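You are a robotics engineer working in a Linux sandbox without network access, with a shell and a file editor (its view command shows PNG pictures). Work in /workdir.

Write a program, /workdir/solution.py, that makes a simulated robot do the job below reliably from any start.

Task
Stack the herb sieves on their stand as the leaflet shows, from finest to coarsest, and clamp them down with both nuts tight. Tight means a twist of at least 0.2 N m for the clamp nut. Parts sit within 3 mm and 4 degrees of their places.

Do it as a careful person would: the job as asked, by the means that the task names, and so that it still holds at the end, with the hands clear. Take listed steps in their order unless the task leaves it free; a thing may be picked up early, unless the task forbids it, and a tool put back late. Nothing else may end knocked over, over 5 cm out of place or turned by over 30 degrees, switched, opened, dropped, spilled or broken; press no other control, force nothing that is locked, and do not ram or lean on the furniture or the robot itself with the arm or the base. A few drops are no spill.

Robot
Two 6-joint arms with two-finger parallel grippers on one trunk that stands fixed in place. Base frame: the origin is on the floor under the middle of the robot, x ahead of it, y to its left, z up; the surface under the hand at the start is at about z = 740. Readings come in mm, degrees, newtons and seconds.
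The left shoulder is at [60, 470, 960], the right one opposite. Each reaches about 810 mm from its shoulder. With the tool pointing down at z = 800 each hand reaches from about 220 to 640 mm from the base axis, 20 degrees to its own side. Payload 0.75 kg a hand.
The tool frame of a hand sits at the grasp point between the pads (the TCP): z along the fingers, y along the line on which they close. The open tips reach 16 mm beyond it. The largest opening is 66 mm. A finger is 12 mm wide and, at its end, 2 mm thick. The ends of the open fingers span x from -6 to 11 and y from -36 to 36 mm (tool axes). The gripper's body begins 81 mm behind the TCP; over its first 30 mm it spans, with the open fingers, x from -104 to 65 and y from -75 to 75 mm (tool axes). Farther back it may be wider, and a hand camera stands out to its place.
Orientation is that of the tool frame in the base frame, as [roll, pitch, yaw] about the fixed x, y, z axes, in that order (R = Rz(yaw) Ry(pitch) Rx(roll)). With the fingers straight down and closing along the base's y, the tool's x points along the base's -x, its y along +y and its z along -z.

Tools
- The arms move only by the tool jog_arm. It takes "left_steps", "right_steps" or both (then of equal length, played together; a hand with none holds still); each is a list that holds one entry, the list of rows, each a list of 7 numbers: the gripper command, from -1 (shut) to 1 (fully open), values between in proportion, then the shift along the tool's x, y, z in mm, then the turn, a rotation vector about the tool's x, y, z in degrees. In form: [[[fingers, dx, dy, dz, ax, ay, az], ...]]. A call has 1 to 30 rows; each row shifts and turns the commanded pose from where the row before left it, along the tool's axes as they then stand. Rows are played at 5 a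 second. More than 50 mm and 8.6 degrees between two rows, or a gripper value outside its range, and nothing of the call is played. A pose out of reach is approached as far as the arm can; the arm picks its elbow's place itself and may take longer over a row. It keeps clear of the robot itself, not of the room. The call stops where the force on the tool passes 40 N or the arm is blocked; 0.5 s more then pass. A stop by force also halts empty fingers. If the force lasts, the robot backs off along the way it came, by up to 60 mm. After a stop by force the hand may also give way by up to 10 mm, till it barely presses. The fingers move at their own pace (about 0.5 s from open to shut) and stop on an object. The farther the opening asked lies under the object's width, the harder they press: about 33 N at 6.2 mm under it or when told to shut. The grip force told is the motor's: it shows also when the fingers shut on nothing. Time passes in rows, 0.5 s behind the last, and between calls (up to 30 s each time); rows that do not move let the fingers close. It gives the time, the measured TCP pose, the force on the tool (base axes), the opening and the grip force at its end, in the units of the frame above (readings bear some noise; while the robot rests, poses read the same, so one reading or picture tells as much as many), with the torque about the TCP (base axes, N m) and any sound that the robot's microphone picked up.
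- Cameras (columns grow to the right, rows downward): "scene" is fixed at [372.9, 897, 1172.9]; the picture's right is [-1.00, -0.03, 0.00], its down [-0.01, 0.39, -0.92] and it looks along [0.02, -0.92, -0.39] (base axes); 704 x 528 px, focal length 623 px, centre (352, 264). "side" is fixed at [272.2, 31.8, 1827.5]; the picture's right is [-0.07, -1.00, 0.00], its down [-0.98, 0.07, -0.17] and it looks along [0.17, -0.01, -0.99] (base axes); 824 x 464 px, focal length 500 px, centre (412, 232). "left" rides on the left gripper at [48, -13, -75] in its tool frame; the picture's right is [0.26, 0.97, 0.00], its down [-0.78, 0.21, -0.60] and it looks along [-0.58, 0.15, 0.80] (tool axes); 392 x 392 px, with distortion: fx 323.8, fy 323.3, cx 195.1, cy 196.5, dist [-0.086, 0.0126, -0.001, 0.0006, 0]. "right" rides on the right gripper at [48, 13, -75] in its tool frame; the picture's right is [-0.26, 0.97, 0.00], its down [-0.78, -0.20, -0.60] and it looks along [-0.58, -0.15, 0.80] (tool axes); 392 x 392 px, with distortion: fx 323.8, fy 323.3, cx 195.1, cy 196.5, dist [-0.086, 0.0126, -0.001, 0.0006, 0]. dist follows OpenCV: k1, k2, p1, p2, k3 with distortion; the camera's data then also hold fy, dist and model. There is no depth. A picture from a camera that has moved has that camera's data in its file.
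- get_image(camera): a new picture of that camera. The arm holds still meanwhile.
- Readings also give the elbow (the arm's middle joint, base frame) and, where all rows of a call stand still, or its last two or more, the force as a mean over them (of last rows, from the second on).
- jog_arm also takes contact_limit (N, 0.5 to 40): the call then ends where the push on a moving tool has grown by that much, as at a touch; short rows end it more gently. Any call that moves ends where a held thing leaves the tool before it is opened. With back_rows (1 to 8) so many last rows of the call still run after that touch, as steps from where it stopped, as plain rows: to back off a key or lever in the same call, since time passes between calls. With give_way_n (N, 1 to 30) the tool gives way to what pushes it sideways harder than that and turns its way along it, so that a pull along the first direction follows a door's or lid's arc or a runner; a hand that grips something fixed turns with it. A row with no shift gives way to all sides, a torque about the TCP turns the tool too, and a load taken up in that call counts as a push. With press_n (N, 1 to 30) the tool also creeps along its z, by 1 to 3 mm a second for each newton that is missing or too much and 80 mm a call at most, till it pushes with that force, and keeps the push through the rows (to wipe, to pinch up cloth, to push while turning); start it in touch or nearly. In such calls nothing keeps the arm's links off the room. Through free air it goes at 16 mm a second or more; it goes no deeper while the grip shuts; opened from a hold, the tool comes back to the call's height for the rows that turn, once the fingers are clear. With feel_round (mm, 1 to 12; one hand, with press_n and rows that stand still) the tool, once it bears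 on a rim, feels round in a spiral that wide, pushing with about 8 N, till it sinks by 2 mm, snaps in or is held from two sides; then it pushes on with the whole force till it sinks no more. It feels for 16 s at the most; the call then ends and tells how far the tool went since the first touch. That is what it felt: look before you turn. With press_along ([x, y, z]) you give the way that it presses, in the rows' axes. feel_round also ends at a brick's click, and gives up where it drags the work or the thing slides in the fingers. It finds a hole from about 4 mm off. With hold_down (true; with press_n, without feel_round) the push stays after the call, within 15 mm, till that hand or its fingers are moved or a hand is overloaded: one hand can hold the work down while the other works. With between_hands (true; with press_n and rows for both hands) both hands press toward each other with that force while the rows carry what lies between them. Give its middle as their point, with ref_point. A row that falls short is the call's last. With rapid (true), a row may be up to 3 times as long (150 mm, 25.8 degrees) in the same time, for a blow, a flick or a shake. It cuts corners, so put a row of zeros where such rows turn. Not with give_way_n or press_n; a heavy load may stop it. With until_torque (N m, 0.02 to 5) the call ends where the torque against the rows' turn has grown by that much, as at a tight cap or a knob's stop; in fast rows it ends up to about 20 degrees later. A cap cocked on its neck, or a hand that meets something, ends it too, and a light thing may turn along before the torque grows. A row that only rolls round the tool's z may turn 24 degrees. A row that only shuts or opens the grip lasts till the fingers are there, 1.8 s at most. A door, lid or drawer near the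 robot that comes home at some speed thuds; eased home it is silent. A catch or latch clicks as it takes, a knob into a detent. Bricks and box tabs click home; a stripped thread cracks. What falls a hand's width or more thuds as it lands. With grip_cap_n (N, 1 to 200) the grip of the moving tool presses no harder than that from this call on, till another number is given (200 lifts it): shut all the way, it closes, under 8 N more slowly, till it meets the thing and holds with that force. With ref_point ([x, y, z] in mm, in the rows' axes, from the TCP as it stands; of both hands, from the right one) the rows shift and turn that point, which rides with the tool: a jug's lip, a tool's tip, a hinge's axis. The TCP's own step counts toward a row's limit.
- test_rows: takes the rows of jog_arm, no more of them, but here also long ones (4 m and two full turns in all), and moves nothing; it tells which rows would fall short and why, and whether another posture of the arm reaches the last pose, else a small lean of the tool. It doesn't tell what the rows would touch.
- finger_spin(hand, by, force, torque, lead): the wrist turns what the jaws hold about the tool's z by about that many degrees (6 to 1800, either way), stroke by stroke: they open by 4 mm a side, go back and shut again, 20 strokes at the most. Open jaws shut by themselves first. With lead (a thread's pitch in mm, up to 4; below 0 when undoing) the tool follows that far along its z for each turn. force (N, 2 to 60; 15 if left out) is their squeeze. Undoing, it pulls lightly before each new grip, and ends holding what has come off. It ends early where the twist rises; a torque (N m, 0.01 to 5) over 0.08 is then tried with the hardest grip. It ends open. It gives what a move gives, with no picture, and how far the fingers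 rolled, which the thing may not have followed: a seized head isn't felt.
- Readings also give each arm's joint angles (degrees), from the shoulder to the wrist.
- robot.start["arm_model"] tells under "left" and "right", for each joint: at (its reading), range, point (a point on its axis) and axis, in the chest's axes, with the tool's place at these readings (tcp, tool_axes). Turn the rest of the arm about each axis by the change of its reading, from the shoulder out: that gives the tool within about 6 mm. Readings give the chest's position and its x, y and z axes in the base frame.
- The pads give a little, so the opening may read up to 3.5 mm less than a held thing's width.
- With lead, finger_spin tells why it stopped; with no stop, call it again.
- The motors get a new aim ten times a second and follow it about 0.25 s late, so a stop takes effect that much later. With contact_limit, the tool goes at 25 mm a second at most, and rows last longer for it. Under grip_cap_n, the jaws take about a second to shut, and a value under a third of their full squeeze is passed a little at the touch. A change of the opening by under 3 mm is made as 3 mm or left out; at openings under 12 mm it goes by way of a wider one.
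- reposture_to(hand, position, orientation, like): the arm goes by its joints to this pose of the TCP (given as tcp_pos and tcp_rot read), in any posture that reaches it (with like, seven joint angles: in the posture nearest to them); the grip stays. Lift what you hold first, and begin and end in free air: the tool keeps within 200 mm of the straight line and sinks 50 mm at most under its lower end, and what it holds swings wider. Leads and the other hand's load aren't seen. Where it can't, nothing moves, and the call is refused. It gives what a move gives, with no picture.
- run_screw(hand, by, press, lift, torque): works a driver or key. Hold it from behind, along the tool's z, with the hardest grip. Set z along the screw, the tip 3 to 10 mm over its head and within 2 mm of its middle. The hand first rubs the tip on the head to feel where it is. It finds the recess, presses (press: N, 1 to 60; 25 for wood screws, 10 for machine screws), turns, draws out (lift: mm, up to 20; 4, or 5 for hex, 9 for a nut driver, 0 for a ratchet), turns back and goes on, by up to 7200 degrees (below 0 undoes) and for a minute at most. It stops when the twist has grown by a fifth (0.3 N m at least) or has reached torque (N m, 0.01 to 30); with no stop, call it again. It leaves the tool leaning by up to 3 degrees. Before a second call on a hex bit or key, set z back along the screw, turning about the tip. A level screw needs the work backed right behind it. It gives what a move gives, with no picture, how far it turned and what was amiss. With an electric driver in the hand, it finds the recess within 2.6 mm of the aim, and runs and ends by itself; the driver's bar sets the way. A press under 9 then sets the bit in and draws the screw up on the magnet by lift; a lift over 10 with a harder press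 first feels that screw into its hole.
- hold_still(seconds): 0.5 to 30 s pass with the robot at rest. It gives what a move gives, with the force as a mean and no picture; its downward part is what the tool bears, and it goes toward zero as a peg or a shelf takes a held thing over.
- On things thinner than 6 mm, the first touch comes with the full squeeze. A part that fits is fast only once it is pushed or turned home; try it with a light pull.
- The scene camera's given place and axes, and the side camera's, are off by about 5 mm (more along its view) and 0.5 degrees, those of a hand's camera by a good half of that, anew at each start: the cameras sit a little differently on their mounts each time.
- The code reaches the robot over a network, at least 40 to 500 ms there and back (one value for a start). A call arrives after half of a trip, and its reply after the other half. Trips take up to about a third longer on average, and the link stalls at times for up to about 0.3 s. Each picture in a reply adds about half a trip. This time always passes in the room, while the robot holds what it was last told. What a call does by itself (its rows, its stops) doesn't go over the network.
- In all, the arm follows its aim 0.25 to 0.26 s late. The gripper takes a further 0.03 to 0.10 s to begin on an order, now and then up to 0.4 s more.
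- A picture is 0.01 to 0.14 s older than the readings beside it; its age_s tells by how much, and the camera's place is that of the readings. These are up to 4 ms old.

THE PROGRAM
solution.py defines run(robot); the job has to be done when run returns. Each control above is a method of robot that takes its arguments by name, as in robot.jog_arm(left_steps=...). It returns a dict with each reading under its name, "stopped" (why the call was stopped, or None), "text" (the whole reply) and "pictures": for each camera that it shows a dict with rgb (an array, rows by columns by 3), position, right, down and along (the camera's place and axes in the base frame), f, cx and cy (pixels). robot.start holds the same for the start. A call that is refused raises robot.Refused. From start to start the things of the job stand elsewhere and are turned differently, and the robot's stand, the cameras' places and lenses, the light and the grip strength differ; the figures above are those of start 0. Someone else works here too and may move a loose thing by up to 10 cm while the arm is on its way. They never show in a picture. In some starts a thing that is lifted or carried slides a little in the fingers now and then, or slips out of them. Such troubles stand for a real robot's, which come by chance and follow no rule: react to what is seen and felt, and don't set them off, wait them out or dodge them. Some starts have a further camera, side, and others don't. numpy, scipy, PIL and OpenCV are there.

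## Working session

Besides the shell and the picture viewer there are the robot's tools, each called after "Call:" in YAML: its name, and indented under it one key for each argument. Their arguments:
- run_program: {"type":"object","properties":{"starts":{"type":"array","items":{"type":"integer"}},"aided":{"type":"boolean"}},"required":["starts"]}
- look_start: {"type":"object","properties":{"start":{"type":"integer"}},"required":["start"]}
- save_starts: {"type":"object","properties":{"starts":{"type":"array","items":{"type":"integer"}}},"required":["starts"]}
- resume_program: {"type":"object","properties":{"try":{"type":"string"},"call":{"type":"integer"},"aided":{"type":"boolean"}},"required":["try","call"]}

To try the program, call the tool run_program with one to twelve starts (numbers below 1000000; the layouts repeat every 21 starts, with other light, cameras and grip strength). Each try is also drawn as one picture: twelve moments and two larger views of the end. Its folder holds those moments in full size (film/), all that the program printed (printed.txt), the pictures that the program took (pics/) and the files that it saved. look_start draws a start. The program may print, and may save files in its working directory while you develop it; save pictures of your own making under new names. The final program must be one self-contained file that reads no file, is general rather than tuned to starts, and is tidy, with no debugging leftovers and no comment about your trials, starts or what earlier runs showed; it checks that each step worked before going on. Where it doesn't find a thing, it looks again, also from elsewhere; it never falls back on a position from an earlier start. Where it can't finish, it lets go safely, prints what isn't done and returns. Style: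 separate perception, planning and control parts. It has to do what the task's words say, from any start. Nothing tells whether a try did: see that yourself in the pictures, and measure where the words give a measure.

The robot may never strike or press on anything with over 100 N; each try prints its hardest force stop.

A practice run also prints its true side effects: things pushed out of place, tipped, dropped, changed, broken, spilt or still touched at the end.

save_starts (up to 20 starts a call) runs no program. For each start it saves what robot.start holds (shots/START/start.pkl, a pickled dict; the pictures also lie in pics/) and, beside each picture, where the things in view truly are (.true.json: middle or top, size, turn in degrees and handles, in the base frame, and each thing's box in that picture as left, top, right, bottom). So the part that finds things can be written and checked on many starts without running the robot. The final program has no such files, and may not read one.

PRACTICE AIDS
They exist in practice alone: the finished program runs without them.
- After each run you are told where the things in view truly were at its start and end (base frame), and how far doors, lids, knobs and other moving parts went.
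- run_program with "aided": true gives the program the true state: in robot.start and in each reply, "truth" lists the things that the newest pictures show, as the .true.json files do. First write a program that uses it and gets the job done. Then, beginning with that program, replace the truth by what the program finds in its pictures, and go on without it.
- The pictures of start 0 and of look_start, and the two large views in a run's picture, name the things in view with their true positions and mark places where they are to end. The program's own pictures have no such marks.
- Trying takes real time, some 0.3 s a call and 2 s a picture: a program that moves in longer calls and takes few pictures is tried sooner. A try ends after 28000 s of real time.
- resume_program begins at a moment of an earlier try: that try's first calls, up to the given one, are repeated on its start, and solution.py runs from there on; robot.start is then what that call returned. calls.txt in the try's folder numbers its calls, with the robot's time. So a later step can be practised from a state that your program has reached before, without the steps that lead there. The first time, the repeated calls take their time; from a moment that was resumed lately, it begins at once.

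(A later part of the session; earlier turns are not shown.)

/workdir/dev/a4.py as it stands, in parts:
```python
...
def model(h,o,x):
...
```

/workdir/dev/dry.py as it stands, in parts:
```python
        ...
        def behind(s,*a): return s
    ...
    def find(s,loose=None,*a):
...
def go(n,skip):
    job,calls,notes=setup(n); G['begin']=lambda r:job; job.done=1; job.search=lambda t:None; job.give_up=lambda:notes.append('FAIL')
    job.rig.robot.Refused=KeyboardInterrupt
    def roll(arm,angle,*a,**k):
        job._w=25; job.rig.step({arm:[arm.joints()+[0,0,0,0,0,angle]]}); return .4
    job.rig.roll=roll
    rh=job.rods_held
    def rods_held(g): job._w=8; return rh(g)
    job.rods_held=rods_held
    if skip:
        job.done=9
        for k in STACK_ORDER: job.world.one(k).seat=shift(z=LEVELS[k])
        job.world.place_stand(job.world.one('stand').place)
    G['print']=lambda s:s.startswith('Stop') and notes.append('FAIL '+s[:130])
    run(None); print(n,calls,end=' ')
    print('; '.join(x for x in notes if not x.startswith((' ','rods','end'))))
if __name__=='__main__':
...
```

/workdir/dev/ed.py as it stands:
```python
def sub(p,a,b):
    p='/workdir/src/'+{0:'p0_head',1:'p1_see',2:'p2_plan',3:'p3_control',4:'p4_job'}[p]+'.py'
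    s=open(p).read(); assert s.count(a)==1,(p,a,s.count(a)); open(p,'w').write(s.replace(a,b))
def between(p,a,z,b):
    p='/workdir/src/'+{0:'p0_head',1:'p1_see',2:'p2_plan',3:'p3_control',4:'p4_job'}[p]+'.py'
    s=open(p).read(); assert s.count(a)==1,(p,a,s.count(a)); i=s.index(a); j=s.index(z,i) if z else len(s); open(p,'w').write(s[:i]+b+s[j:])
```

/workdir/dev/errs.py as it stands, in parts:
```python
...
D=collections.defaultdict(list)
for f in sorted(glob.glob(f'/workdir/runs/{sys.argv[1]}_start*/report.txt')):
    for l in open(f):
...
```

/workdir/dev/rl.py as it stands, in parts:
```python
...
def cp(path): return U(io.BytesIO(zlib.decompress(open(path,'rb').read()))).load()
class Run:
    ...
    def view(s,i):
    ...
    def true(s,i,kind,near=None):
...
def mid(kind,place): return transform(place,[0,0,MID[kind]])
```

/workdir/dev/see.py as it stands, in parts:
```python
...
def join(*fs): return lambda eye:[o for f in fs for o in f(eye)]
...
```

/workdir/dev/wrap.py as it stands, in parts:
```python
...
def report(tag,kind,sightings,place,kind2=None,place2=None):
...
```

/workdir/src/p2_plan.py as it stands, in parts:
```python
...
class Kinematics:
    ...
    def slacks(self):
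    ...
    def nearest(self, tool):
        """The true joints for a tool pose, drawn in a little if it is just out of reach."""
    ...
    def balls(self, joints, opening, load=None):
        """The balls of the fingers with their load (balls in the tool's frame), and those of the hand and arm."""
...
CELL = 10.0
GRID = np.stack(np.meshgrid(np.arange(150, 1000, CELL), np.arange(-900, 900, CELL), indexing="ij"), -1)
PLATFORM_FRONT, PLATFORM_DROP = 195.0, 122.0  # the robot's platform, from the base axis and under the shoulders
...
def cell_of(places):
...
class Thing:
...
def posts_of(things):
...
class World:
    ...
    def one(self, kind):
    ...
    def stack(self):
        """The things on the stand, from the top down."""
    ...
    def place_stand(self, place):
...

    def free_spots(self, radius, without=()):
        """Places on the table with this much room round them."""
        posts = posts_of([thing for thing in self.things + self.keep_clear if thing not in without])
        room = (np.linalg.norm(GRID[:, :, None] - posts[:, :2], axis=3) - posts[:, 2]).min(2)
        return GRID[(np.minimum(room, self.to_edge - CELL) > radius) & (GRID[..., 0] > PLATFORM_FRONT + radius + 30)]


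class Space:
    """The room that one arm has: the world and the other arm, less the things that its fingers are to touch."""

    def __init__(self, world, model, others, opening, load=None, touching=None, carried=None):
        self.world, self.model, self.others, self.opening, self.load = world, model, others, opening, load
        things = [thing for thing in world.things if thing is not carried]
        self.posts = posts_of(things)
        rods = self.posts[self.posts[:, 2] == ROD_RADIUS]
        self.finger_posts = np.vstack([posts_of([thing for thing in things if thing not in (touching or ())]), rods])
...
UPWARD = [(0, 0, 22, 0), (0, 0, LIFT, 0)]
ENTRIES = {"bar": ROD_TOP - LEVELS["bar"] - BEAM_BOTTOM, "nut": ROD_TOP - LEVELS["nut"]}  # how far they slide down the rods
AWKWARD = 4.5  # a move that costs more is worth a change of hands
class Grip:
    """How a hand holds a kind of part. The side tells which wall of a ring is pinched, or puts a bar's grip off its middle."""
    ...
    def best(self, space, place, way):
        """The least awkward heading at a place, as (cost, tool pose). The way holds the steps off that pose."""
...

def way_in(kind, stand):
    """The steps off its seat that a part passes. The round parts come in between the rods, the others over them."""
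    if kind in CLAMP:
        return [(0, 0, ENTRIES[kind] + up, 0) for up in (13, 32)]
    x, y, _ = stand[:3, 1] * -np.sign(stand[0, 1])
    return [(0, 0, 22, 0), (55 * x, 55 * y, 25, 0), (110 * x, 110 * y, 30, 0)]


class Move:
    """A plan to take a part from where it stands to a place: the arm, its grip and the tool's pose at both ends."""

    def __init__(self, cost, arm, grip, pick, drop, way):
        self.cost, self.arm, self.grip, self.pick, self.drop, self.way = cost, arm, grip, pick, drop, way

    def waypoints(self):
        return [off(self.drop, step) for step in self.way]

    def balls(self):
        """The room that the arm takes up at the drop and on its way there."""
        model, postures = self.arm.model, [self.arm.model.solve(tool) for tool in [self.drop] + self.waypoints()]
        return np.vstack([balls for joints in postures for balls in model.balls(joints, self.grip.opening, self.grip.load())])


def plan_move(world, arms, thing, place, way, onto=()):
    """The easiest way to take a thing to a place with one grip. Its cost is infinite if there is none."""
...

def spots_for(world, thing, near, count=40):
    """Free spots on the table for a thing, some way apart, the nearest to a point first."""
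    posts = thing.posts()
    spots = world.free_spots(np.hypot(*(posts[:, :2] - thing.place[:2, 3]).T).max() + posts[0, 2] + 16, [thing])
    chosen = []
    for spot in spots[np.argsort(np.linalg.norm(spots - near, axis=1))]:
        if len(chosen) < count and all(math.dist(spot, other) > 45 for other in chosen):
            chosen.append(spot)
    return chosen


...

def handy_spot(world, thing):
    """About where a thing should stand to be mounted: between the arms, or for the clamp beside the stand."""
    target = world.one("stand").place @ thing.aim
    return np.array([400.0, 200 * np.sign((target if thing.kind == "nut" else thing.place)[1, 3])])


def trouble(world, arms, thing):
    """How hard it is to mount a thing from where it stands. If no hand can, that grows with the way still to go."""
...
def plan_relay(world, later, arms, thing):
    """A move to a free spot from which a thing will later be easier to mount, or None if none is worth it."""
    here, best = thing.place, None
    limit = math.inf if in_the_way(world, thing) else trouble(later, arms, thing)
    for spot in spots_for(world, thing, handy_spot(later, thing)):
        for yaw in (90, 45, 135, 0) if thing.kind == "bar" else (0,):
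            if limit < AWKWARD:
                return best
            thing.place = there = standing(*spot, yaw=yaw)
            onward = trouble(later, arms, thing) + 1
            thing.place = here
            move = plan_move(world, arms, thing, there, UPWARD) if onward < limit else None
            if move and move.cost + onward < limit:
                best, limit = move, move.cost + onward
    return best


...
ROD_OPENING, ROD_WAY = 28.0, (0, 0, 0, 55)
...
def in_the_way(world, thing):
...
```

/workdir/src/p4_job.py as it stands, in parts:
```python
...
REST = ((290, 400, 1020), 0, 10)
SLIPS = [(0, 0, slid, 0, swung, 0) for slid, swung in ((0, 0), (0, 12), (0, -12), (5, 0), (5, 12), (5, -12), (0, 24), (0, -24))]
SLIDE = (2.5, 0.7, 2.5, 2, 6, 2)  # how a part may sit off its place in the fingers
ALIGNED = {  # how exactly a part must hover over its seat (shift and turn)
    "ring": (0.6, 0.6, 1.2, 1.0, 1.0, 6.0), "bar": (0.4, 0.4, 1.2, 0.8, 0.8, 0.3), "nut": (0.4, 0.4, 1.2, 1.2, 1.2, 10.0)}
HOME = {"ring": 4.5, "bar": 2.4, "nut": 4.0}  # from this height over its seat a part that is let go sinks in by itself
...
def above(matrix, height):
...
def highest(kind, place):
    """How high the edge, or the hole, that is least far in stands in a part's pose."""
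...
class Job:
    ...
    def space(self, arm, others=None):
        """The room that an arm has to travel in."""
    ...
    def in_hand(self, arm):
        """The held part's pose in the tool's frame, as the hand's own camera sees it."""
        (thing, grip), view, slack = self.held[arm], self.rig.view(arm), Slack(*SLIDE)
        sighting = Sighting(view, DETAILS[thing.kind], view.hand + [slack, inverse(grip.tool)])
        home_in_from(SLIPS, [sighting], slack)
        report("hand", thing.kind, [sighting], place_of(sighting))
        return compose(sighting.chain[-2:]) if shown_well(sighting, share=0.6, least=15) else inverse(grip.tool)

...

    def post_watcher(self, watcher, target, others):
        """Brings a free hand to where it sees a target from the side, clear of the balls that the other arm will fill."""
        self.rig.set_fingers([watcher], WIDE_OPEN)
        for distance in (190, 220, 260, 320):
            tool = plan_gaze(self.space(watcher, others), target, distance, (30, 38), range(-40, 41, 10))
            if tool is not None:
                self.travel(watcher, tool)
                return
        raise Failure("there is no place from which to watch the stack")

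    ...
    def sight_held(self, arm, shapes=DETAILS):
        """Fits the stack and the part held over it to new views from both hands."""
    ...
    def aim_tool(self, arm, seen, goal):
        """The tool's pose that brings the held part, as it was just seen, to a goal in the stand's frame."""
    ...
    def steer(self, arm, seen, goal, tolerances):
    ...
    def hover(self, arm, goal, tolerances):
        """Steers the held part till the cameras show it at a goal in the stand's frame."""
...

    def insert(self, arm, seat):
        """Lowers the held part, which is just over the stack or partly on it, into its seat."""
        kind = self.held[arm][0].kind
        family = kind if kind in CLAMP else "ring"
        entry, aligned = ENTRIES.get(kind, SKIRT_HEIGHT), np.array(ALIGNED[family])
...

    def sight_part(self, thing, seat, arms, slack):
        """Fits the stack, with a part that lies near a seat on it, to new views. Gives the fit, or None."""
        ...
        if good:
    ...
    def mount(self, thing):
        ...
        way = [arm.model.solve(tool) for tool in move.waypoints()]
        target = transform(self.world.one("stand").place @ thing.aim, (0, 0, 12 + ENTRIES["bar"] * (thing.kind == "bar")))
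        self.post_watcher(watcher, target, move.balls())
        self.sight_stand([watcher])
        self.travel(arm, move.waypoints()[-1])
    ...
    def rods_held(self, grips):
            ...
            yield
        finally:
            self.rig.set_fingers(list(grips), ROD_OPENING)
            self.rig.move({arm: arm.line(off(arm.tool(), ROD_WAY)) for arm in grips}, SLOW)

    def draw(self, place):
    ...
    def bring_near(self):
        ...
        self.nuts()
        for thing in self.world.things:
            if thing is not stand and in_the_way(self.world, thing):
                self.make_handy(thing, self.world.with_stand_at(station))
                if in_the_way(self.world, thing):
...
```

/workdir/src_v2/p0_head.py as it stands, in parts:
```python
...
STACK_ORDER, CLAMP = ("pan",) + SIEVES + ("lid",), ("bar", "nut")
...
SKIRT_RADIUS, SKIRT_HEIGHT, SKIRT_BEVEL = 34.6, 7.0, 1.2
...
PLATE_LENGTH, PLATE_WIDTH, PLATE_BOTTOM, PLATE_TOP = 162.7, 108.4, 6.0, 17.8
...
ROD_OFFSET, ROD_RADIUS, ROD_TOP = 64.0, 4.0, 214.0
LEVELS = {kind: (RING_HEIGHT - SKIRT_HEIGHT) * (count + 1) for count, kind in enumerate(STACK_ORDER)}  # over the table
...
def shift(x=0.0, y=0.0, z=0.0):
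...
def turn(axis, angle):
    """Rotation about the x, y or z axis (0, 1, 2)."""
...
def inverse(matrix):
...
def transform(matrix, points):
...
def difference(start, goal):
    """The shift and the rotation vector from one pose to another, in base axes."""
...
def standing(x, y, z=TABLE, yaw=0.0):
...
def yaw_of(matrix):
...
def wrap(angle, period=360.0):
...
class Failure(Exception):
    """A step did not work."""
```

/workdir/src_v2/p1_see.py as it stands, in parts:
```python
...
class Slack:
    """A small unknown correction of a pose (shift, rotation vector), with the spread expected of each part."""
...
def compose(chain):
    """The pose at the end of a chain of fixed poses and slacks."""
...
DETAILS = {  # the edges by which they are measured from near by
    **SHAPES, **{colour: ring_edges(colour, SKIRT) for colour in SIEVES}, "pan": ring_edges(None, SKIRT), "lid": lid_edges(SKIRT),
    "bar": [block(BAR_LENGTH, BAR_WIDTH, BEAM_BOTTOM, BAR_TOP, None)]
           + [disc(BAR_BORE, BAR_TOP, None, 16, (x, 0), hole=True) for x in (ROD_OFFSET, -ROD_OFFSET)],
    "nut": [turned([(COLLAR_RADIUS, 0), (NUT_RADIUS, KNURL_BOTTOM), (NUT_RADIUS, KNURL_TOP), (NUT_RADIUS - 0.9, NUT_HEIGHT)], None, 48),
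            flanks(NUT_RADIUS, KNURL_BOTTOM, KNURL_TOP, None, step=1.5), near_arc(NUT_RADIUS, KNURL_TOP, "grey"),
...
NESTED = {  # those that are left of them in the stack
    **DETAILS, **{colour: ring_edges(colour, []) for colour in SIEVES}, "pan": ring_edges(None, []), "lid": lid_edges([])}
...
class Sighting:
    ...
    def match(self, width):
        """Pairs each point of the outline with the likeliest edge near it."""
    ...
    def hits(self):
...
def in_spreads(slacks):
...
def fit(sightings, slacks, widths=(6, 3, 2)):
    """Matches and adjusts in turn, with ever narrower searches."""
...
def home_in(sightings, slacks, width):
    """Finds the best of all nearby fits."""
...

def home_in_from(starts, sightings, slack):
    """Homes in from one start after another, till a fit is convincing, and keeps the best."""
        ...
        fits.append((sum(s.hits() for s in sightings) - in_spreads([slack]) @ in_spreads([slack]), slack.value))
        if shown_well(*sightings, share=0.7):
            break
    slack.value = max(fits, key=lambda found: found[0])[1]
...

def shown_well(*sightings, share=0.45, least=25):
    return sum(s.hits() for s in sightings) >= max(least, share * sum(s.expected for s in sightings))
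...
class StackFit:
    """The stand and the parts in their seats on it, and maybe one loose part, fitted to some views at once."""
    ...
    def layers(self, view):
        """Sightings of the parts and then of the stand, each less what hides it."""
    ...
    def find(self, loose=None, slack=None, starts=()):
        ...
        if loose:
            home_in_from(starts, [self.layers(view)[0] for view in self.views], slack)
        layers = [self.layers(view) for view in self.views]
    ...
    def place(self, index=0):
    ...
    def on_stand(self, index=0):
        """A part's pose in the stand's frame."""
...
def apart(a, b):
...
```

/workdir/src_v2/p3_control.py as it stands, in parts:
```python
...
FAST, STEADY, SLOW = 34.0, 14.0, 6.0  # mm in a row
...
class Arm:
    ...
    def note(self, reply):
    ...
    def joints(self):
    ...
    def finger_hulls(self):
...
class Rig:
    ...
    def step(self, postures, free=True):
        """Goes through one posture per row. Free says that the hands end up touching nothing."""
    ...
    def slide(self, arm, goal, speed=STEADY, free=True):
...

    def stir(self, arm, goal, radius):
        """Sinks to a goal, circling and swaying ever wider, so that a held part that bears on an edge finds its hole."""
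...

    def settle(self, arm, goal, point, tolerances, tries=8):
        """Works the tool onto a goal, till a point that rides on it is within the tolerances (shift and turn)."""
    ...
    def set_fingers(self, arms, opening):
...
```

View /workdir/v/m.png

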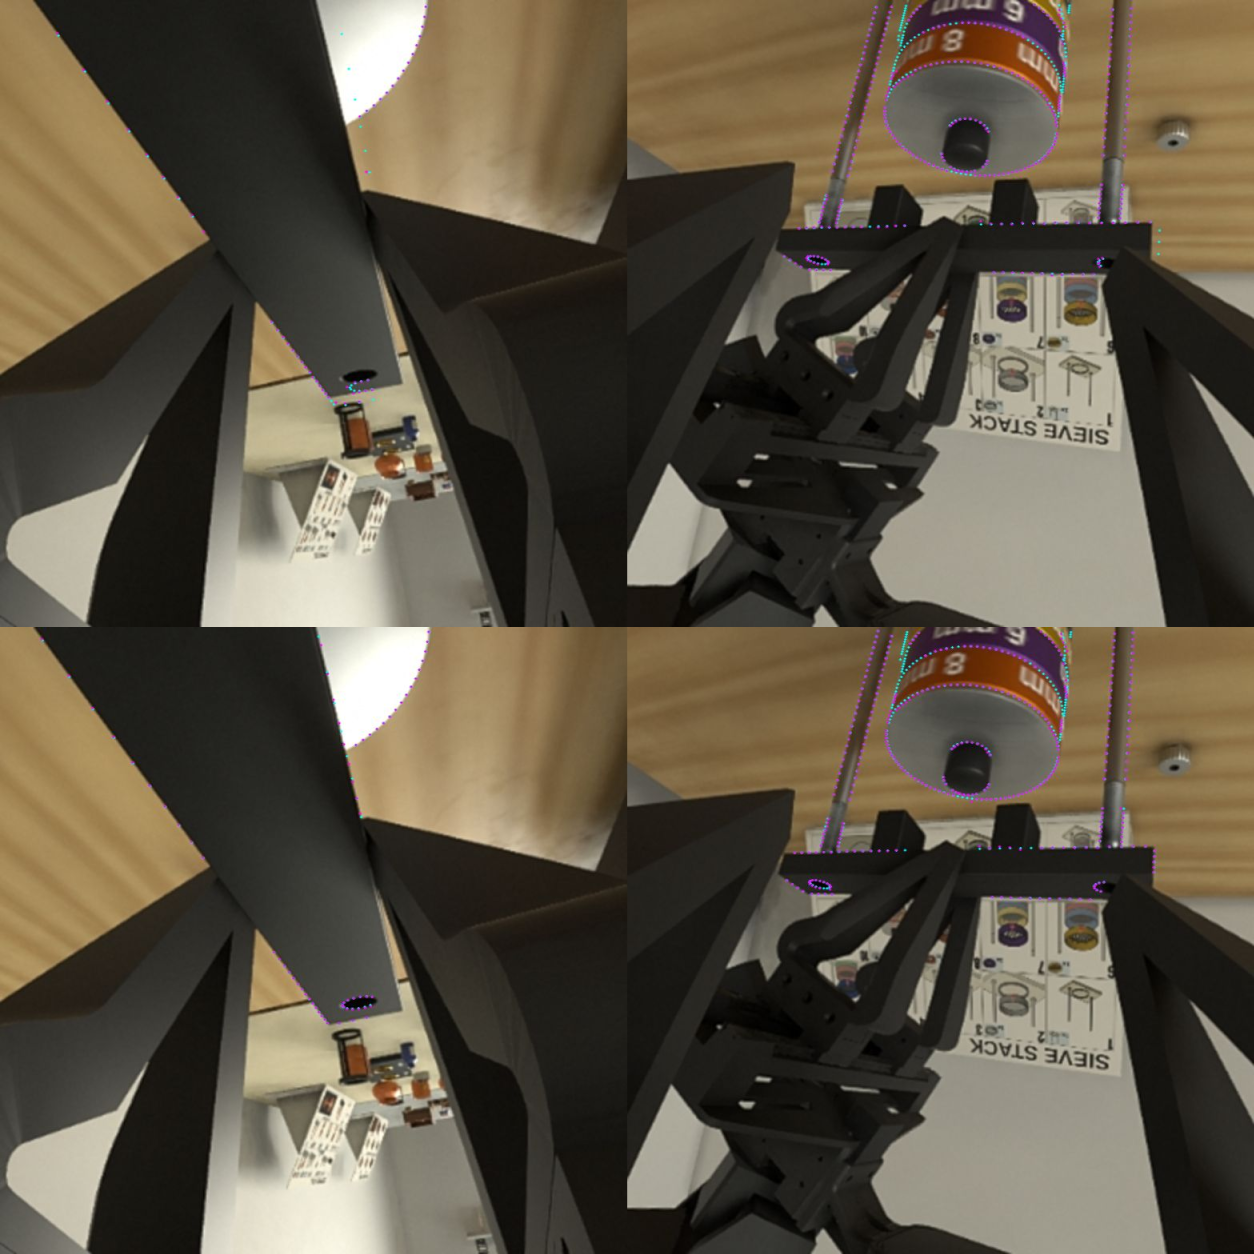

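```bash
cd /workdir/dev; cat h1.py; ls ../runs | tr '\n' ' '; df -h /workdir | tail -1
```

```text
"""Offline check of held fits: h1.py RUN [kind] [max]"""
from rl import *
run=sys.argv[1]; R=Run(run); kind=sys.argv[2]
cps=sorted(glob.glob(R.dir+'/cp*.bin')); E=[]; ims=[]
for i,tag,k in R.reports:
    if tag!='held' or k!=kind: continue
    c=[f for f in cps if int(f[-8:-4])<i][-1]; R.job=cp(c); job=R.job
    a,b=R.view(i-1),R.view(i); arm=a.arm; 
    if not job.held[arm]: continue
    thing,grip=job.held[arm]
    views=[a.behind(*b.arm.finger_hulls()),b.behind(*a.arm.finger_hulls())]
    F=StackFit(views,job.world.one('stand').place,[(t.kind,t.seat) for t in job.world.stack()]); sl=Slack(*SLIDE)
    good=F.find((kind,DETAILS[kind],a.hand+[sl,inverse(grip.tool)]),sl,SLIPS)
    m=mid(kind,F.place()); t=R.true(i,kind,m); ts=R.true(i,'stand')
    e=m-t['centre']-(mid('stand',compose(F.stand))-ts['centre'])
    print(i,good,[f'{s.hits()}/{s.expected}' for s in F.loose],'slack',sl.value.round(1),'err',e.round(1),'lean',round(lean_of(F.place())),t['tilt'])
    E.append(e); ims.append(np.hstack([draw(v,F.sightings,2,True) for v in views])); cv2.imwrite(f'/tmp/h{i}.png',ims[-1])
    if len(E)>=int(sys.argv[3]): break
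print(np.mean(E,0),np.std(E,0))
003_start9 004_start0 005_start0 006_start0 007_start11 007_start2 007_start4 007_start9 008_start6 009_start6 010_start0 010_start2 010_start4 011_start0 012_start1 012_start12 012_start3 012_start5 012_start7 012_start8 013_start0 013_start2 013_start5 014_start0 014_start2 014_start5 014_start9 015_start0 015_start10 015_start13 015_start14 015_start15 015_start2 015_start5 015_start9 016_start9 017_start9 018_start9 019_start9 020_start9 021_start9 022_start9 023_start9 024_start0 024_start10 024_start16 024_start17 024_start18 024_start19 025_start0 026_start17 027_start0 028_start17 029_start1 029_start10 029_start2 029_start3 029_start5 029_start6 /dev/vda        252G  5.8G   76G   8% /
```

```bash
cd /workdir/dev; cat > h2.py <<'E'
"""Offline check of held fits: h2.py kind RUN..."""
from rl import *
import re,time
kind=sys.argv[1]
for run in sys.argv[2:]:
    R=Run(run); cps=sorted(glob.glob(R.dir+'/cp*.bin')); notes=[l.split() for l in open(R.dir+'/report.txt') if re.match(rf'\d+ # {kind} (left|right)',l)]
    out=[]; last=None; t0=time.time()
    for i,tag,k in R.reports:
        if tag!='held' or k!=kind: continue
        c=[f for f in cps if int(f[-8:-4])<i][-1]
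        if c!=last: R.job=cp(c); last=c
        job=R.job; n=[n for n in notes if int(n[0])<i][-1]; grip=Grip(kind,int(n[4]),int(n[5]))
        a,b=R.view(i-1),R.view(i)
        views=[a.behind(*b.arm.finger_hulls()),b.behind(*a.arm.finger_hulls())]
        ts=R.true(i,'stand'); st=job.world.one('stand').place
        if math.dist(st[:2,3],ts['centre'][:2])>4: job.world.place_stand(standing(*ts['centre'][:2],yaw=yaw_of(st)+wrap(ts['yaw']-yaw_of(st),180)))
        F=StackFit(views,job.world.one('stand').place,[(t.kind,t.seat) for t in job.world.stack()]); sl=Slack(*(SLIDE if not isinstance(SLIDE,dict) else SLIDE[kind]))
        good=F.find((kind,DETAILS[kind],a.hand+[sl,inverse(grip.tool)]),sl,SLIPS)
        job.world.place_stand(compose(F.stand))
        m=mid(kind,F.place()); t=R.true(i,kind,m)
        e=m-t['centre']-(mid('stand',compose(F.stand))-ts['centre'])
        bad=np.abs(e).max()>2.6 or not good
        out.append(f"{i}{'!'*bad} "+','.join(f'{s.hits()/max(s.expected,1):.2f}'[1:] if s.hits()<s.expected else '1' for s in F.loose)+(f' e{e.round()} s{sl.value.round()}' if bad else ''))
        if os.environ.get('V'): print(i,sl.value.round(1),e.round(1))
        if len(out)>=int(os.environ.get('N',14)): break
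    print(run,round(time.time()-t0),'; '.join(out))
E
python3 h2.py bar 029_start2 024_start0 024_start10 029_start5 & python3 h2.py bar 024_start16 024_start17 024_start18 024_start19 > /tmp/b.txt; wait; cat /tmp/b.txt; V=1 N=6 python3 h2.py bar 029_start1 029_start5 029_start10
```

```text
416 [ 1.4  0.4  2.3  0.4 -0.1  0.1] [-1.5  0.4 -1.3]Traceback (most recent call last):
  File "/workdir/dev/h2.py", line 23, in <module>
    out.append(f"{i}{'!'*bad} "+','.join(f'{s.hits()/max(s.expected,1):.2f}'[1:] if s.hits()<s.expected else '1' for s in F.loose)+(f' e{e.round()} s{sl.value.round()}' if bad else ''))
                     ~~~^~~~
TypeError: can't multiply sequence by non-int of type 'numpy.bool'
Traceback (most recent call last):
  File "/workdir/dev/h2.py", line 23, in <module>
    out.append(f"{i}{'!'*bad} "+','.join(f'{s.hits()/max(s.expected,1):.2f}'[1:] if s.hits()<s.expected else '1' for s in F.loose)+(f' e{e.round()} s{sl.value.round()}' if bad else ''))
                     ~~~^~~~
TypeError: can't multiply sequence by non-int of type 'numpy.bool'
Traceback (most recent call last):
  File "/workdir/dev/h2.py", line 23, in <module>
    out.append(f"{i}{'!'*bad} "+','.join(f'{s.hits()/max(s.expected,1):.2f}'[1:] if s.hits()<s.expected else '1' for s in F.loose)+(f' e{e.round()} s{sl.value.round()}' if bad else ''))
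                     ~~~^~~~
TypeError: can't multiply sequence by non-int of type 'numpy.bool'
```

```bash
cd /workdir/dev; sed -i 's/bad=np.abs(e).max()>2.6 or not good/bad=bool(np.abs(e).max()>2.6 or not good)/' h2.py; export OMP_NUM_THREADS=1 OPENBLAS_NUM_THREADS=1; python3 h2.py bar 029_start2 024_start0 024_start10 029_start5 & python3 h2.py bar 024_start16 024_start17 024_start18 024_start19 > /tmp/b.txt; wait; cat /tmp/b.txt; V=1 N=4 python3 h2.py bar 029_start1 029_start5 029_start10
```

```text
029_start2 9 431! .70,.90 e[-3.  1.  0.] s[ 0.  2. -3.  1. -0. -0.]; 436 .57,.86; 443! .71,.89 e[-4.  2.  1.] s[-1.  2. -2.  0.  0.  0.]; 452 .98,.96; 458! .80,.89 e[-3.  0.  0.] s[ 1.  2. -3.  0. -0. -0.]; 461 .59,.93; 464 1,.93; 474 .68,.96; 477! .68,.96 e[-3.  1.  1.] s[ 2.  2. -3.  1. -6. -0.]; 487! .68,.86 e[-4.  2.  0.] s[ 1.  2. -3.  1. -6. -0.]; 490 1,.98; 495! .64,.85 e[-3.  0.  0.] s[  3.   1.  -2.   1. -10.   0.]; 506 .98,.95; 509 .98,.90
024_start0 5 395 1,.87; 398 .96,.90; 409 .98,.87; 417 .98,.88; 420! .98,.88 e[-3. -1. -1.] s[ 2.  0.  1.  1. -5.  0.]; 423 .94,.89; 426 .98,.83; 432! .55,.35 e[1. 6. 6.] s[-0.  0.  5.  2. -3.  0.]
024_start10 7 525! .98,.83 e[-3.  3. -2.] s[-1.  0.  2.  0.  0.  0.]; 529! .88,.78 e[ 1.  6. -3.] s[-3. -1.  5.  2. -0. -1.]; 540 1,.93; 547 .98,.97; 550 .98,.98; 553! .72,.78 e[ 3. -0. -6.] s[ 5. -1.  4.  3. -1. -1.]; 580! .86,.76 e[-2.  3. -1.] s[ 0. -1. -5. -0.  2.  0.]; 583 .98,.97; 590! .65,.95 e[-3. -0.  1.] s[-3. -1. -6.  0.  2.  0.]; 593 1,.85; 596 1,.97
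029_start5 4 410 .91,.87; 415 .92,.92; 426 .88,.94; 432 .87,.95; 442 .90,.95; 445 .84,.89; 448! .78,.80 e[-1. -0.  8.] s[-7. -0.  1.  0. -2. -1.]
024_start16 4 410! .85,.94 e[-3. -1. -1.] s[ 0.  0. -1.  0.  0. -0.]; 413! .90,.99 e[-4. -2. -0.] s[ 0.  0. -1. -0.  0.  0.]; 424! .95,.93 e[-3. -1. -1.] s[ 0.  0. -1. -0.  0.  0.]; 434! .90,.93 e[-4. -1. -1.] s[ 0.  0. -1.  0.  0.  0.]; 437! .81,.91 e[-4. -1. -0.] s[ 1.  0. -1.  0.  1. -0.]; 440 .92,.98
024_start17 8 422 .98,.90; 427 .98,.97; 435 1,.95; 438 .96,.97; 441 .65,.92; 443 .96,.95; 451 .96,.95; 454 .98,.98; 457 .95,.98; 481 .97,.95; 484 1,.93; 495 1,.94; 498 1,.95; 501 1,.95
024_start18 8 475 1,.94; 478 1,.92; 484 .98,.93; 489 .98,.96; 495 1,.96; 498 .70,.93; 501 .87,.98; 522! .83,.77 e[-2.  9. -0.] s[-6.  1.  2.  1. -0. -0.]; 526 .98,.94; 531 .98,.92; 541 .98,.92; 551 .98,.94; 554 .89,.99; 557! .98,.43 e[-5. -0. -3.] s[ 1. -0.  0. -1.  0.  1.]
024_start19 9 390 .61,.91; 393 .60,.96; 400 .58,.96; 403 .53,.94; 406 .77,.94; 409 .52,.88; 412 .57,.97; 421 .61,.92; 424 .58,.92; 427 .66,.89; 430 .61,.94; 435 .65,.93; 445 .64,.97; 448 .66,.89
416 [ 1.4  0.4  2.3  0.4 -0.1  0.1] [-1.5  0.4 -1.3]
419 [-3.2 -0.6  7.   2.  -0.2 -0.6] [ 4.1  5.6 -3. ]
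427 [ 1.6 -0.2  3.2 -0.4  1.9  1.3] [-0.9 -1.3 -0.3]
430 [-3.  -0.7  6.9  1.9 -0.3 -0.6] [ 4.4  6.1 -4. ]
029_start1 2 416 .98,.96; 419! .87,.72 e[ 4.  6. -3.] s[-3. -1.  7.  2. -0. -1.]; 427 .85,.73; 430! .86,.79 e[ 4.  6. -4.] s[-3. -1.  7.  2. -0. -1.]
410 [-1.  -0.8  5.9 -0.4 -0.9 -0. ] [ 0.7  0.3 -0.9]
415 [-2.  -0.1  5.8 -0.1 -0.5  0.3] [-0.2  1.1 -0.4]
426 [-1.7 -0.9  7.1  0.2 -1.3 -1.1] [ 0.9  1.5 -0.8]
432 [-2.1 -0.7  6.8  0.  -0.9 -0.3] [-0.1  1.3 -1. ]
029_start5 2 410 .91,.87; 415 .92,.92; 426 .88,.94; 432 .87,.95
482 [ 1.2  0.4  1.   1.1 -0.8 -0.3] [-1.4 -0.2 -1.1]
487 [ 1.2  0.4  0.9  0.6 -0.7 -0.2] [-1.8 -0.7 -0.9]
493 [ 1.2  0.4  1.   0.8 -0.8 -0.3] [-2.  -0.  -0.4]
496 [ 1.1  0.4  1.1  0.8 -0.7 -0.3] [-1.4  0.2 -0.9]
029_start10 2 482 .89,.98; 487 .91,.97; 493 .98,.99; 496 .91,.98
```

```bash
cd /workdir/dev; cat > e.py <<'E'
from ed import *
sub(1,'''        if shown_well(*sightings, share=0.7):
            break''','''        if all(shown_well(sighting, share=0.9, least=0) for sighting in sightings):
            break''')
sub(4,'''SLIPS = [(0, 0, slid, 0, swung, 0) for slid, swung in ((0, 0), (0, 12), (0, -12), (5, 0), (5, 12), (5, -12), (0, 24), (0, -24))]
SLIDE = (2.5, 0.7, 2.5, 2, 6, 2)  # how a part may sit off its place in the fingers''','''SLIDE = (2.5, 0.7, 2.5, 2, 6, 2)  # how a part may sit off its place in the fingers
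SLIPS = [(along, 0, out, 0, swung, 0) for swung in (0, 9, -9, 20, -20) for out in (0, 5) for along in (0, 3, -3)[:1 if swung else 3]]''')
E
python3 e.py; export OMP_NUM_THREADS=1 OPENBLAS_NUM_THREADS=1; python3 h2.py bar 029_start2 024_start0 024_start10 029_start5 029_start1 & python3 h2.py bar 024_start16 024_start17 024_start18 024_start19 > /tmp/b.txt; wait; cat /tmp/b.txt
```

```text
029_start2 23 431 1,.90; 436 1,.89; 443! .71,.89 e[-4.  2.  1.] s[-1.  2. -2.  0.  0.  0.]; 452 .98,.95; 458 1,.95; 461 .98,.88; 464 .98,.93; 474 .93,.96; 477! .70,.96 e[-3.  1.  1.] s[ 2.  2. -3.  1. -6. -0.]; 487 .98,.96; 490 1,.99; 495! .64,.91 e[-3.  0.  0.] s[  3.   1.  -2.   1. -10.   0.]; 506 .62,.95; 509 .98,.90
024_start0 11 395 .98,.86; 398 .96,.88; 409 .98,.86; 417 1,.88; 420! 1,.83 e[-3. -1. -1.] s[ 2.  0.  1.  1. -5.  0.]; 423 .94,.92; 426 .96,.84; 432! .55,.35 e[1. 6. 6.] s[-0.  0.  5.  2. -3.  0.]
024_start10 12 525 .79,.88; 529 .83,.92; 540 1,.93; 547 .98,.97; 550 .98,.98; 553! .73,.78 e[ 3. -0. -6.] s[ 5. -1.  4.  3. -1. -1.]; 580 .63,.96; 583! .75,.75 e[-1. -0. -3.] s[-2.  1. -1.  1.  4. -1.]; 590! .65,.95 e[-3. -0.  1.] s[-3. -1. -6.  0.  2.  0.]; 593 1,.85; 596 1,.97
029_start5 9 410 .70,.89; 415 .85,.92; 426 .85,.94; 432 .88,.97; 442 .80,.94; 445 .84,.91; 448 .73,.88
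029_start1 7 416 .98,.96; 419! .78,.93 e[ 4. -2. -3.] s[ 3. -1.  5.  1.  0. -0.]; 427 .98,.96; 430! .80,.88 e[ 4. -1. -4.] s[ 3. -0.  4.  2. -1. -1.]; 433! .88,.91 e[ 1. -1. -3.] s[4. 0. 2. 0. 0. 0.]
024_start16 7 410! .85,.94 e[-3. -1. -1.] s[ 0.  0. -1.  0.  0. -0.]; 413! .68,.99 e[-3. -1. -1.] s[ 1.  1. -0. -0.  0.  0.]; 424! .95,.93 e[-3. -1. -1.] s[ 0.  0. -1. -0.  0.  0.]; 434! .90,.93 e[-4. -1. -1.] s[ 0.  0. -1.  0.  0.  0.]; 437! .95,.94 e[-3. -2. -1.] s[ 1.  1. -1.  1. -0.  0.]; 440 .92,.98
024_start17 13 422 .96,.93; 427 .98,.97; 435 1,.95; 438 .96,.96; 441 .65,.92; 443 .96,.95; 451 .96,.95; 454 1,.98; 457 .95,.98; 481 .97,.95; 484 1,.93; 495 1,.94; 498 1,.95; 501 1,.95
024_start18 16 475 1,.94; 478 1,.92; 484 .98,.93; 489 1,.96; 495 1,.96; 498 .73,.93; 501 .87,.98; 522 .98,.93; 526 .98,.93; 531 .98,.92; 541 1,.87; 551 .98,.94; 554 .94,.99; 557! .98,.43 e[-5. -0. -3.] s[ 1. -0.  0. -1.  0.  1.]
024_start19 21 390 .61,.91; 393 .60,.96; 400 .58,.96; 403 .61,.94; 406 .94,.94; 409 .52,.86; 412 .57,.97; 421 .55,.92; 424 .58,.94; 427 .68,.88; 430 .59,.92; 435 .65,.95; 445 .68,.97; 448 .66,.89
```

```bash
cd /workdir/dev; cat > e.py <<'E'
from ed import *
between(1,'def home_in_from(','def shown_well','''def home_in_from(starts, sightings, slacks):
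    """Homes in from one start of the first slack after another, till a fit is convincing, and keeps the best."""
    fits, others = [], [slack.value for slack in slacks[1:]]
    for start in starts:
        for slack, value in zip(slacks, [np.array(start, float)] + others):
            slack.value = value
        home_in(sightings, slacks, WIDTH)
        fits.append((sum(s.hits() for s in sightings) - in_spreads(slacks) @ in_spreads(slacks), [slack.value for slack in slacks]))
        if all(shown_well(sighting, share=0.9, least=0) for sighting in sightings):
            break
    for slack, value in zip(slacks, max(fits, key=lambda found: found[0])[1]):
        slack.value = value
    fit(sightings, slacks, (2,))


WIDTH=int(__import__('os').environ.get('W',20))
''')
sub(1,'''[self.layers(view)[0] for view in self.views], slack)''','''[self.layers(view)[0] for view in self.views], [slack, self.slacks[1]])''')
sub(4,'home_in_from(SLIPS, [sighting], slack)','home_in_from(SLIPS, [sighting], [slack])')
E
python3 e.py; export OMP_NUM_THREADS=1 OPENBLAS_NUM_THREADS=1; python3 h2.py bar 029_start2 024_start10 029_start5 029_start1 024_start19 & W=32 python3 h2.py bar 029_start2 024_start10 029_start5 029_start1 024_start19 > /tmp/b.txt; wait; cat /tmp/b.txt
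```

```text
029_start2 9 431 1,.90; 436 1,.89; 443 1,.95; 452 .98,.95; 458 1,.95; 461 1,.90; 464 1,.93; 474 .96,.96; 477 1,.98; 487 .98,.96; 490 1,.98; 495 .98,.89; 506 1,.95; 509 .98,.91
024_start10 11 525! 1,.99 e[-3.  1. -1.] s[ 1.  0.  0.  0. -0. -0.]; 529 1,.92; 540 1,.93; 547 .98,.97; 550 .98,.98; 553! .95,.86 e[-1.  0. -3.] s[ 3.  0. -0.  1. -2. -0.]; 580 1,.96; 583 1,.94; 590 1,.96; 593 1,.85; 596 1,.97
029_start5 8 410 .91,.93; 415 .81,.92; 426 .82,.94; 432 .77,.97; 442 .84,.94; 445 .83,.92; 448 .79,.89
029_start1 5 416 .98,.96; 419 1,.94; 427 1,.96; 430 1,.86; 433 .98,.84
024_start19 10 390 1,.93; 393 1,.95; 400 1,.97; 403 .90,.96; 406 1,.98; 409 .98,.96; 412 .98,.96; 421 .92,.90; 424 .94,.94; 427 .96,.89; 430 .94,.91; 435 .94,.95; 445 .94,.97; 448 .98,.95
029_start2 11 431 1,.90; 436 1,.89; 443 1,.95; 452 .98,.96; 458 1,.95; 461 1,.89; 464 1,.93; 474 .93,.98; 477 1,.98; 487 .98,.96; 490 1,.98; 495 .98,.89; 506 1,.95; 509 .96,.93
024_start10 9 525! 1,.98 e[-3.  1. -1.] s[ 1.  0.  0.  0. -0. -0.]; 529 1,.92; 540 1,.92; 547 1,.97; 550 .98,.97; 553! .95,.86 e[-1.  0. -3.] s[ 3.  0. -0.  1. -2. -0.]; 580 1,.96; 583 .98,.94; 590 .98,.95; 593 1,.87; 596 1,.97
029_start5 9 410 .85,.90; 415 .87,.97; 426 .85,.95; 432 .86,.97; 442 .82,.95; 445 .84,.91; 448 .82,.92
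029_start1 4 416 .98,.96; 419 1,.94; 427 1,.96; 430 1,.86; 433 .98,.84
024_start19 10 390 1,.93; 393 1,.95; 400 1,.97; 403 .90,.96; 406 1,.98; 409 .98,.96; 412 .98,.96; 421 .90,.90; 424 .96,.94; 427 .96,.89; 430 .94,.92; 435 .96,.95; 445 .94,.97; 448 1,.95
```

```bash
cd /workdir/dev; cat > e.py <<'E'
from ed import *
sub(1,'''        home_in(sightings, slacks, WIDTH)''','''        home_in(sightings, slacks, 20)''')
sub(1,'''WIDTH=int(__import__('os').environ.get('W',20))
''','')
between(2,'def way_in(','class Move','''def way_in(kind, stand):
    """The steps off its seat that a part passes. The round parts come in between the rods, the others over them."""
    if kind in CLAMP:
        return [(0, 0, ENTRIES[kind] + up, 0) for up in (13, 32)]
    (x, y, _), up = stand[:3, 1] * -np.sign(stand[0, 1]), max(30, 120 - LEVELS[kind])
    return [(0, 0, 22, 0), (50 * x, 50 * y, 11 + up / 2, 0), (100 * x, 100 * y, up, 0)]


''')
between(2,'    def free_spots(','class Space','''    def room(self, without):
        """Over the grid, how far it is to the nearest thing or to the table's edge."""
        posts = posts_of([thing for thing in self.things + self.keep_clear if thing is not without])
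        room = (np.linalg.norm(GRID[:, :, None] - posts[:, :2], axis=3) - posts[:, 2]).min(2)
        return np.minimum(room, np.minimum(self.to_edge - CELL, GRID[..., 0] - PLATFORM_FRONT - 30))


''')
between(2,'def spots_for(','def handy_spot','''def free_places(world, thing, near, yaws):
    """Places on the table where a thing can stand, some way apart, the nearest to a point first."""
    room, places = world.room(without=thing), []
    for yaw in yaws:
        posts = Thing(thing.kind, standing(0, 0, yaw=yaw)).posts()
        spots, chosen = GRID[np.all([room[cell_of(GRID + (x, y))] > radius + 20 for x, y, radius, _ in posts], axis=0)], []
        for spot in spots[np.argsort(np.linalg.norm(spots - near, axis=1))]:
            if len(chosen) < 30 and all(math.dist(spot, other) > 45 for other in chosen):
                chosen.append(spot)
        places += [standing(*spot, yaw=yaw) for spot in chosen]
    return sorted(places, key=lambda place: math.dist(place[:2, 3], near))


def plan_spot(space, thing, grip, tool):
    """The nearest place where a held thing can be stood on the table."""
    for place in free_places(space.world, thing, tool[:2, 3], [yaw_of(tool @ inverse(grip.tool))]):
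        if grip.best(space, place, UPWARD)[0] < AWKWARD:
            return place
    raise Failure(f"there is no room to set the {thing.kind} down")


''')
between(2,'    for spot in spots_for(world, thing, handy_spot','    return best\n\n\n#','''    for place in free_places(world, thing, handy_spot(later, thing), (90, 45, 135, 0) if thing.kind == "bar" else (0,)):
        if limit < AWKWARD:
            break
        thing.place = place
        onward = trouble(later, arms, thing) + 1
        thing.place = here
        move = plan_move(world, arms, thing, place, UPWARD) if onward < limit else None
        if move and move.cost + onward < limit:
            best, limit = move, move.cost + onward
''')
sub(2,'''"""About where a thing should stand to be mounted: between the arms, or for the clamp beside the stand."""''','''"""About where a thing should stand to be mounted: beside the stand, and a nut on the side of its rod."""''')
sub(4,'''        for thing in self.world.things:
            if thing is not stand and in_the_way(self.world, thing):
''','''        for thing in sorted(self.world.things, key=lambda thing: -len(thing.posts())):
            if thing is not stand and (in_the_way(self.world, thing) or apart(thing.place, station) < PLATE_LENGTH):
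''')
# watcher
sub(4,'''    def post_watcher(self, watcher, target, others):''','''    def post_watcher(self, watcher, target, others, swings=range(-40, 41, 10)):''')
sub(4,'''(30, 38), range(-40, 41, 10))''','''(30, 38), swings)''')
sub(4,'''        target = transform(self.world.one("stand").place @ thing.aim, (0, 0, 12 + ENTRIES["bar"] * (thing.kind == "bar")))
        self.post_watcher(watcher, target, move.balls())
''','''        seat = self.world.one("stand").place @ thing.aim
        if thing.kind == "bar":  # only from along the bar does it show whether both holes are over their rods
            self.post_watcher(watcher, transform(seat, (0, 0, ENTRIES["bar"] + 12)), move.balls(), (-20, -10, 0))
        else:
            self.post_watcher(watcher, transform(seat, (0, 0, 12)), move.balls())
''')
sub(4,'''        finally:
            self.rig.set_fingers(list(grips), ROD_OPENING)
''','''        finally:
            self.rig.ease(grips)
            self.rig.set_fingers(list(grips), ROD_OPENING)
''')
between(3,'    def stir(','    def settle','''    def ease(self, arms):
        """Tells the arms to be where they are, so that they stop pulling at what they hold."""
        self.step({arm: [arm.joints()] for arm in arms}, free=False)

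    def stir(self, arm, goal, radius, sway, pivot):
        """Sinks to a goal, circling and swaying about a pivot ever wider, so that a part that bears on an edge finds its hole."""
        start, postures = arm.tool(), []
        for t in np.linspace(0, 1, 29)[1:]:
            aside = radius * t * turn(2, 3 * 360 * t)[:3, 0]
            swayed = shift(*(pivot + aside)) @ turn(2, sway * t * math.sin(4 * math.pi * t)) @ shift(*-pivot)
            postures.append(arm.model.nearest(swayed @ between(start, goal, min(1.0, 2.5 * t))))
        self.step({arm: postures + [arm.model.nearest(goal)]}, free=False)

''')
between(4,'    def insert(','    def sight_part','''    def press_in(self, arm, seen, goal, radius, sway=0.0, pivot=(0, 0, 0)):
        """Lowers the held part to a goal in the stand's frame. What goes onto the rods is stirred meanwhile."""
        tool = self.aim_tool(arm, seen, goal)
        if self.held[arm][0].kind in CLAMP:
            self.rig.stir(arm, tool, radius, sway, transform(seen.place(), pivot))
        else:
            self.rig.slide(arm, tool, SLOW / 2, free=False)

    def insert(self, arm, seat):
        """Lowers the held part, which is just over the stack or partly on it, into its seat."""
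        kind = self.held[arm][0].kind
        family = kind if kind in CLAMP else "ring"
        entry, aligned = ENTRIES.get(kind, SKIRT_HEIGHT), np.array(ALIGNED[family])
        seen, depth, swept = self.sight_held(arm), 1.0, True
        for _ in range(9):
            place = seen.on_stand()
            height, yaw = highest(kind, place) - seat[2, 3], yaw_of(place)
            goal = seat @ turn(2, yaw - wrap(yaw, 180) * (kind == "bar"))
            note("  in", round(height, 1), difference(goal, place))
            if kind in STACK_ORDER[1:]:  # it keeps within the ring below, as near to the stand's axis as may be
                goal[:2, 3] = 0.35 * seen.on_stand(1)[:2, 3]
            if height < HOME[family]:
                if family == "ring" and apart(place, seat) > 1.2:
                    self.steer(arm, seen, above(goal, 1.5), aligned)
                return
            if height < entry - 2.5:
                depth -= 0.7
                self.press_in(arm, seen, above(goal, depth), 2.5 if kind == "bar" else 0.5, 1.5 * (kind == "bar"))
            elif kind == "bar" and 2 * (place[2, 3] - seat[2, 3]) - height < entry - 4 and not swept:  # one end is on its rod
                swept = True
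                self.press_in(arm, seen, above(goal, entry - 6), 0.8, 3.5, (-ROD_OFFSET * np.sign(place[2, 0]), 0, 0))
            else:
                self.steer(arm, seen, above(goal, entry + 9), aligned * 3)
                seen, swept = self.hover(arm, above(goal, entry + 3), aligned), False
                self.press_in(arm, seen, above(goal, entry - 7), 2.5, 1.5)
            seen = self.sight_held(arm, NESTED)
        raise Failure(f"the {kind} does not go in")

''')
E
python3 e.py; export OMP_NUM_THREADS=1 OPENBLAS_NUM_THREADS=1; (time python3 dry.py all 0 1 2 > /tmp/a.txt 2>&1) 2>&1 | grep real & python3 dry.py all 6 7 8 > /tmp/b.txt 2>&1; wait; cat /tmp/a.txt /tmp/b.txt | sed 's/left/L/g; s/right/R/g; s/\. /,/g; s/\.\]/]/g; s/  */ /g'
```

```text
real	1m28.759s
0 [393, 2781] carry bar L 0 [410,180]; carry lid R 0 [ 400,-200]; haul [375, 0] [(90, 50), (90, 50)]; pan R 0 -1; green L 41 1; red L 0 1; blue R 20 -1; yellow L 0 1; purple L 20 1; orange R 10 -1; lid R 10 0; bar L 20 0; nut L 0 0; nut R 0 0; haul [570,-20] [(90, 50), (90, 50)]
1 [390, 2798] carry bar R 0 [ 430,-200]; carry green L 0 [439,237]; haul [375, 0] [(90, 50), (90, 50)]; pan R 0 -1; green L 0 1; red L 0 1; blue R 28 -1; yellow L 46 1; purple L 28 1; orange R 0 -1; lid R 20 0; bar R 20 0; nut L 0 0; nut R 0 0; haul [570,-20] [(90, 50), (90, 50)]
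2 [246, 1801] carry bar L 0 [430,240]; carry pan R 0 [ 420,-232]; carry orange L 0 [412,341]; haul [375, 0] [(90, 50), (90, 50)]; pan R 0 -1; green L 0 1; red L 0 1; blue R 0 -1; yellow L 10 1; purple L 35 1; orange L 0 1; lid R 10 0; bar L 20 0; nut L 0 0; carry nut L 46 [ 300,-196]; FAIL; FAIL Stopped because there is no clear way for the arm,Not done: fit the R nut, run the L nut down, tighten the R nut, tigh
6 [226, 1678] carry bar R 0 [ 340,-240]; carry green R 20 [ 513,-338]; carry purple R 0 [ 320,-383]; haul [375, 0] [(110, 50), (90, 50)]; pan R 41 -1; green R 0 -1; red L 0 1; blue R 0 -1; yellow L 41 1; purple R 0 -1; orange R 0 -1; lid R 10 0; bar R 10 0; carry nut R 35 [290,159]; FAIL; FAIL Stopped because there is no clear way for the arm,Not done: fit the L nut, fit the R nut, run the L nut down, tighten t
7 [373, 2627] carry bar R 0 [ 400,-200]; haul [375, 0] [(90, 50), (90, 50)]; pan R 0 -1; green L 0 1; red L 0 1; blue R 0 -1; yellow L 0 1; purple L 28 1; orange L 10 1; lid R 10 0; bar R 20 0; nut L 0 0; nut R 0 0; haul [520, 30] [(90, 50), (90, 50)]
8 [389, 2758] carry bar R 0 [ 360,-180]; carry nut L 0 [440,200]; haul [375, 0] [(90, 50), (90, 50)]; pan R 0 -1; green L 46 1; red L 0 1; blue R 28 -1; yellow L 0 1; purple L 20 1; orange R 10 -1; lid R 20 0; bar R 10 0; nut L 0 0; nut R 0 0; haul [520,-70] [(90, 50), (90, 50)]
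```

```bash
cd /workdir/dev; cat > e.py <<'E'
from ed import *
sub(4,'''            if thing is not stand and (in_the_way(self.world, thing) or apart(thing.place, station) < PLATE_LENGTH):
''','''            if thing is not stand and (thing.kind in CLAMP or in_the_way(self.world, thing) or apart(thing.place, station) < PLATE_LENGTH):
''')
E
python3 e.py; sed -i "s/x.startswith((' ','rods','end')))/x.startswith((' ','rods','end')) and (os.environ.get('A') or x.startswith(('carry','FAIL')) or ' 4' in x or ' 5' in x and 'haul' not in x))/" dry.py; export OMP_NUM_THREADS=1 OPENBLAS_NUM_THREADS=1; (time python3 dry.py all 2 3 4 5 6 9 10 11 > /tmp/a.txt 2>&1) 2>&1 | grep real & python3 dry.py all 12 13 14 15 16 17 18 19 20 > /tmp/b.txt 2>&1; wait; cat /tmp/a.txt /tmp/b.txt | sed 's/left/L/g; s/right/R/g; s/\. /,/g; s/\.\]/]/g; s/  */ /g'
```

```text
real	4m56.696s
2 [246, 1801] carry bar L 0 [430,240]; carry pan R 0 [ 420,-232]; carry orange L 0 [412,341]; carry nut L 46 [ 300,-196]; FAIL; FAIL Stopped because there is no clear way for the arm,Not done: fit the R nut, run the L nut down, tighten the R nut, tigh
3 [388, 2765] carry bar L 0 [400,200]; carry pan R 0 [ 417,-178]
4 [391, 2761] carry bar R 0 [ 470,-210]; carry green L 0 [420,232]; purple L 41 1
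5 [423, 3061] carry bar R 41 [ 585,-585]; carry green R 0 [ 344,-203]; carry purple L 35 [ 330,-138]; carry nut L 10 [400,198]
6 [417, 2969] carry bar R 0 [ 340,-240]; carry green R 20 [ 513,-338]; carry purple R 0 [ 320,-383]; carry nut L 46 [492,144]; pan R 41 -1; yellow L 41 1
9 [394, 2765] carry green L 0 [373,163]; carry nut R 0 [ 400,-200]; purple L 51 1
10 [399, 2848] carry bar R 0 [ 400,-200]; carry green L 10 [507,234]; carry nut L 0 [420,260]; purple L 46 1
11 [391, 2810] carry bar L 0 [360,200]; carry orange R 0 [ 401,-231]
12 [420, 2995] carry blue L 0 [492,316]; carry purple R 20 [ 437,-206]; carry orange L 0 [584,318]; carry nut L 46 [ 311,-126]
13 [389, 2782] carry bar L 10 [632,470]; carry orange R 0 [ 371,-222]
14 [392, 2782] carry bar L 20 [402,200]; carry green L 0 [405,314]; purple L 46 1
15 [389, 2734] carry orange L 0 [345,151]; carry nut L 28 [460,269]; green L 41 1
16 [377, 2668] carry green L 0 [333,194]; purple L 46 1; bar L 41 0
17 [388, 2754] carry bar L 10 [642,450]; carry orange L 0 [432,346]
18 [405, 2862] carry yellow L 0 [353,183]; carry orange R 0 [ 420,-232]; carry nut R 20 [ 342,-161]; green L 41 1; blue R 41 -1; purple L 41 1
19 [386, 2735] carry bar R 0 [ 400,-200]; carry orange L 0 [374,182]
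20 [393, 2757] carry bar L 20 [522,250]; carry nut L 0 [370,200]
```

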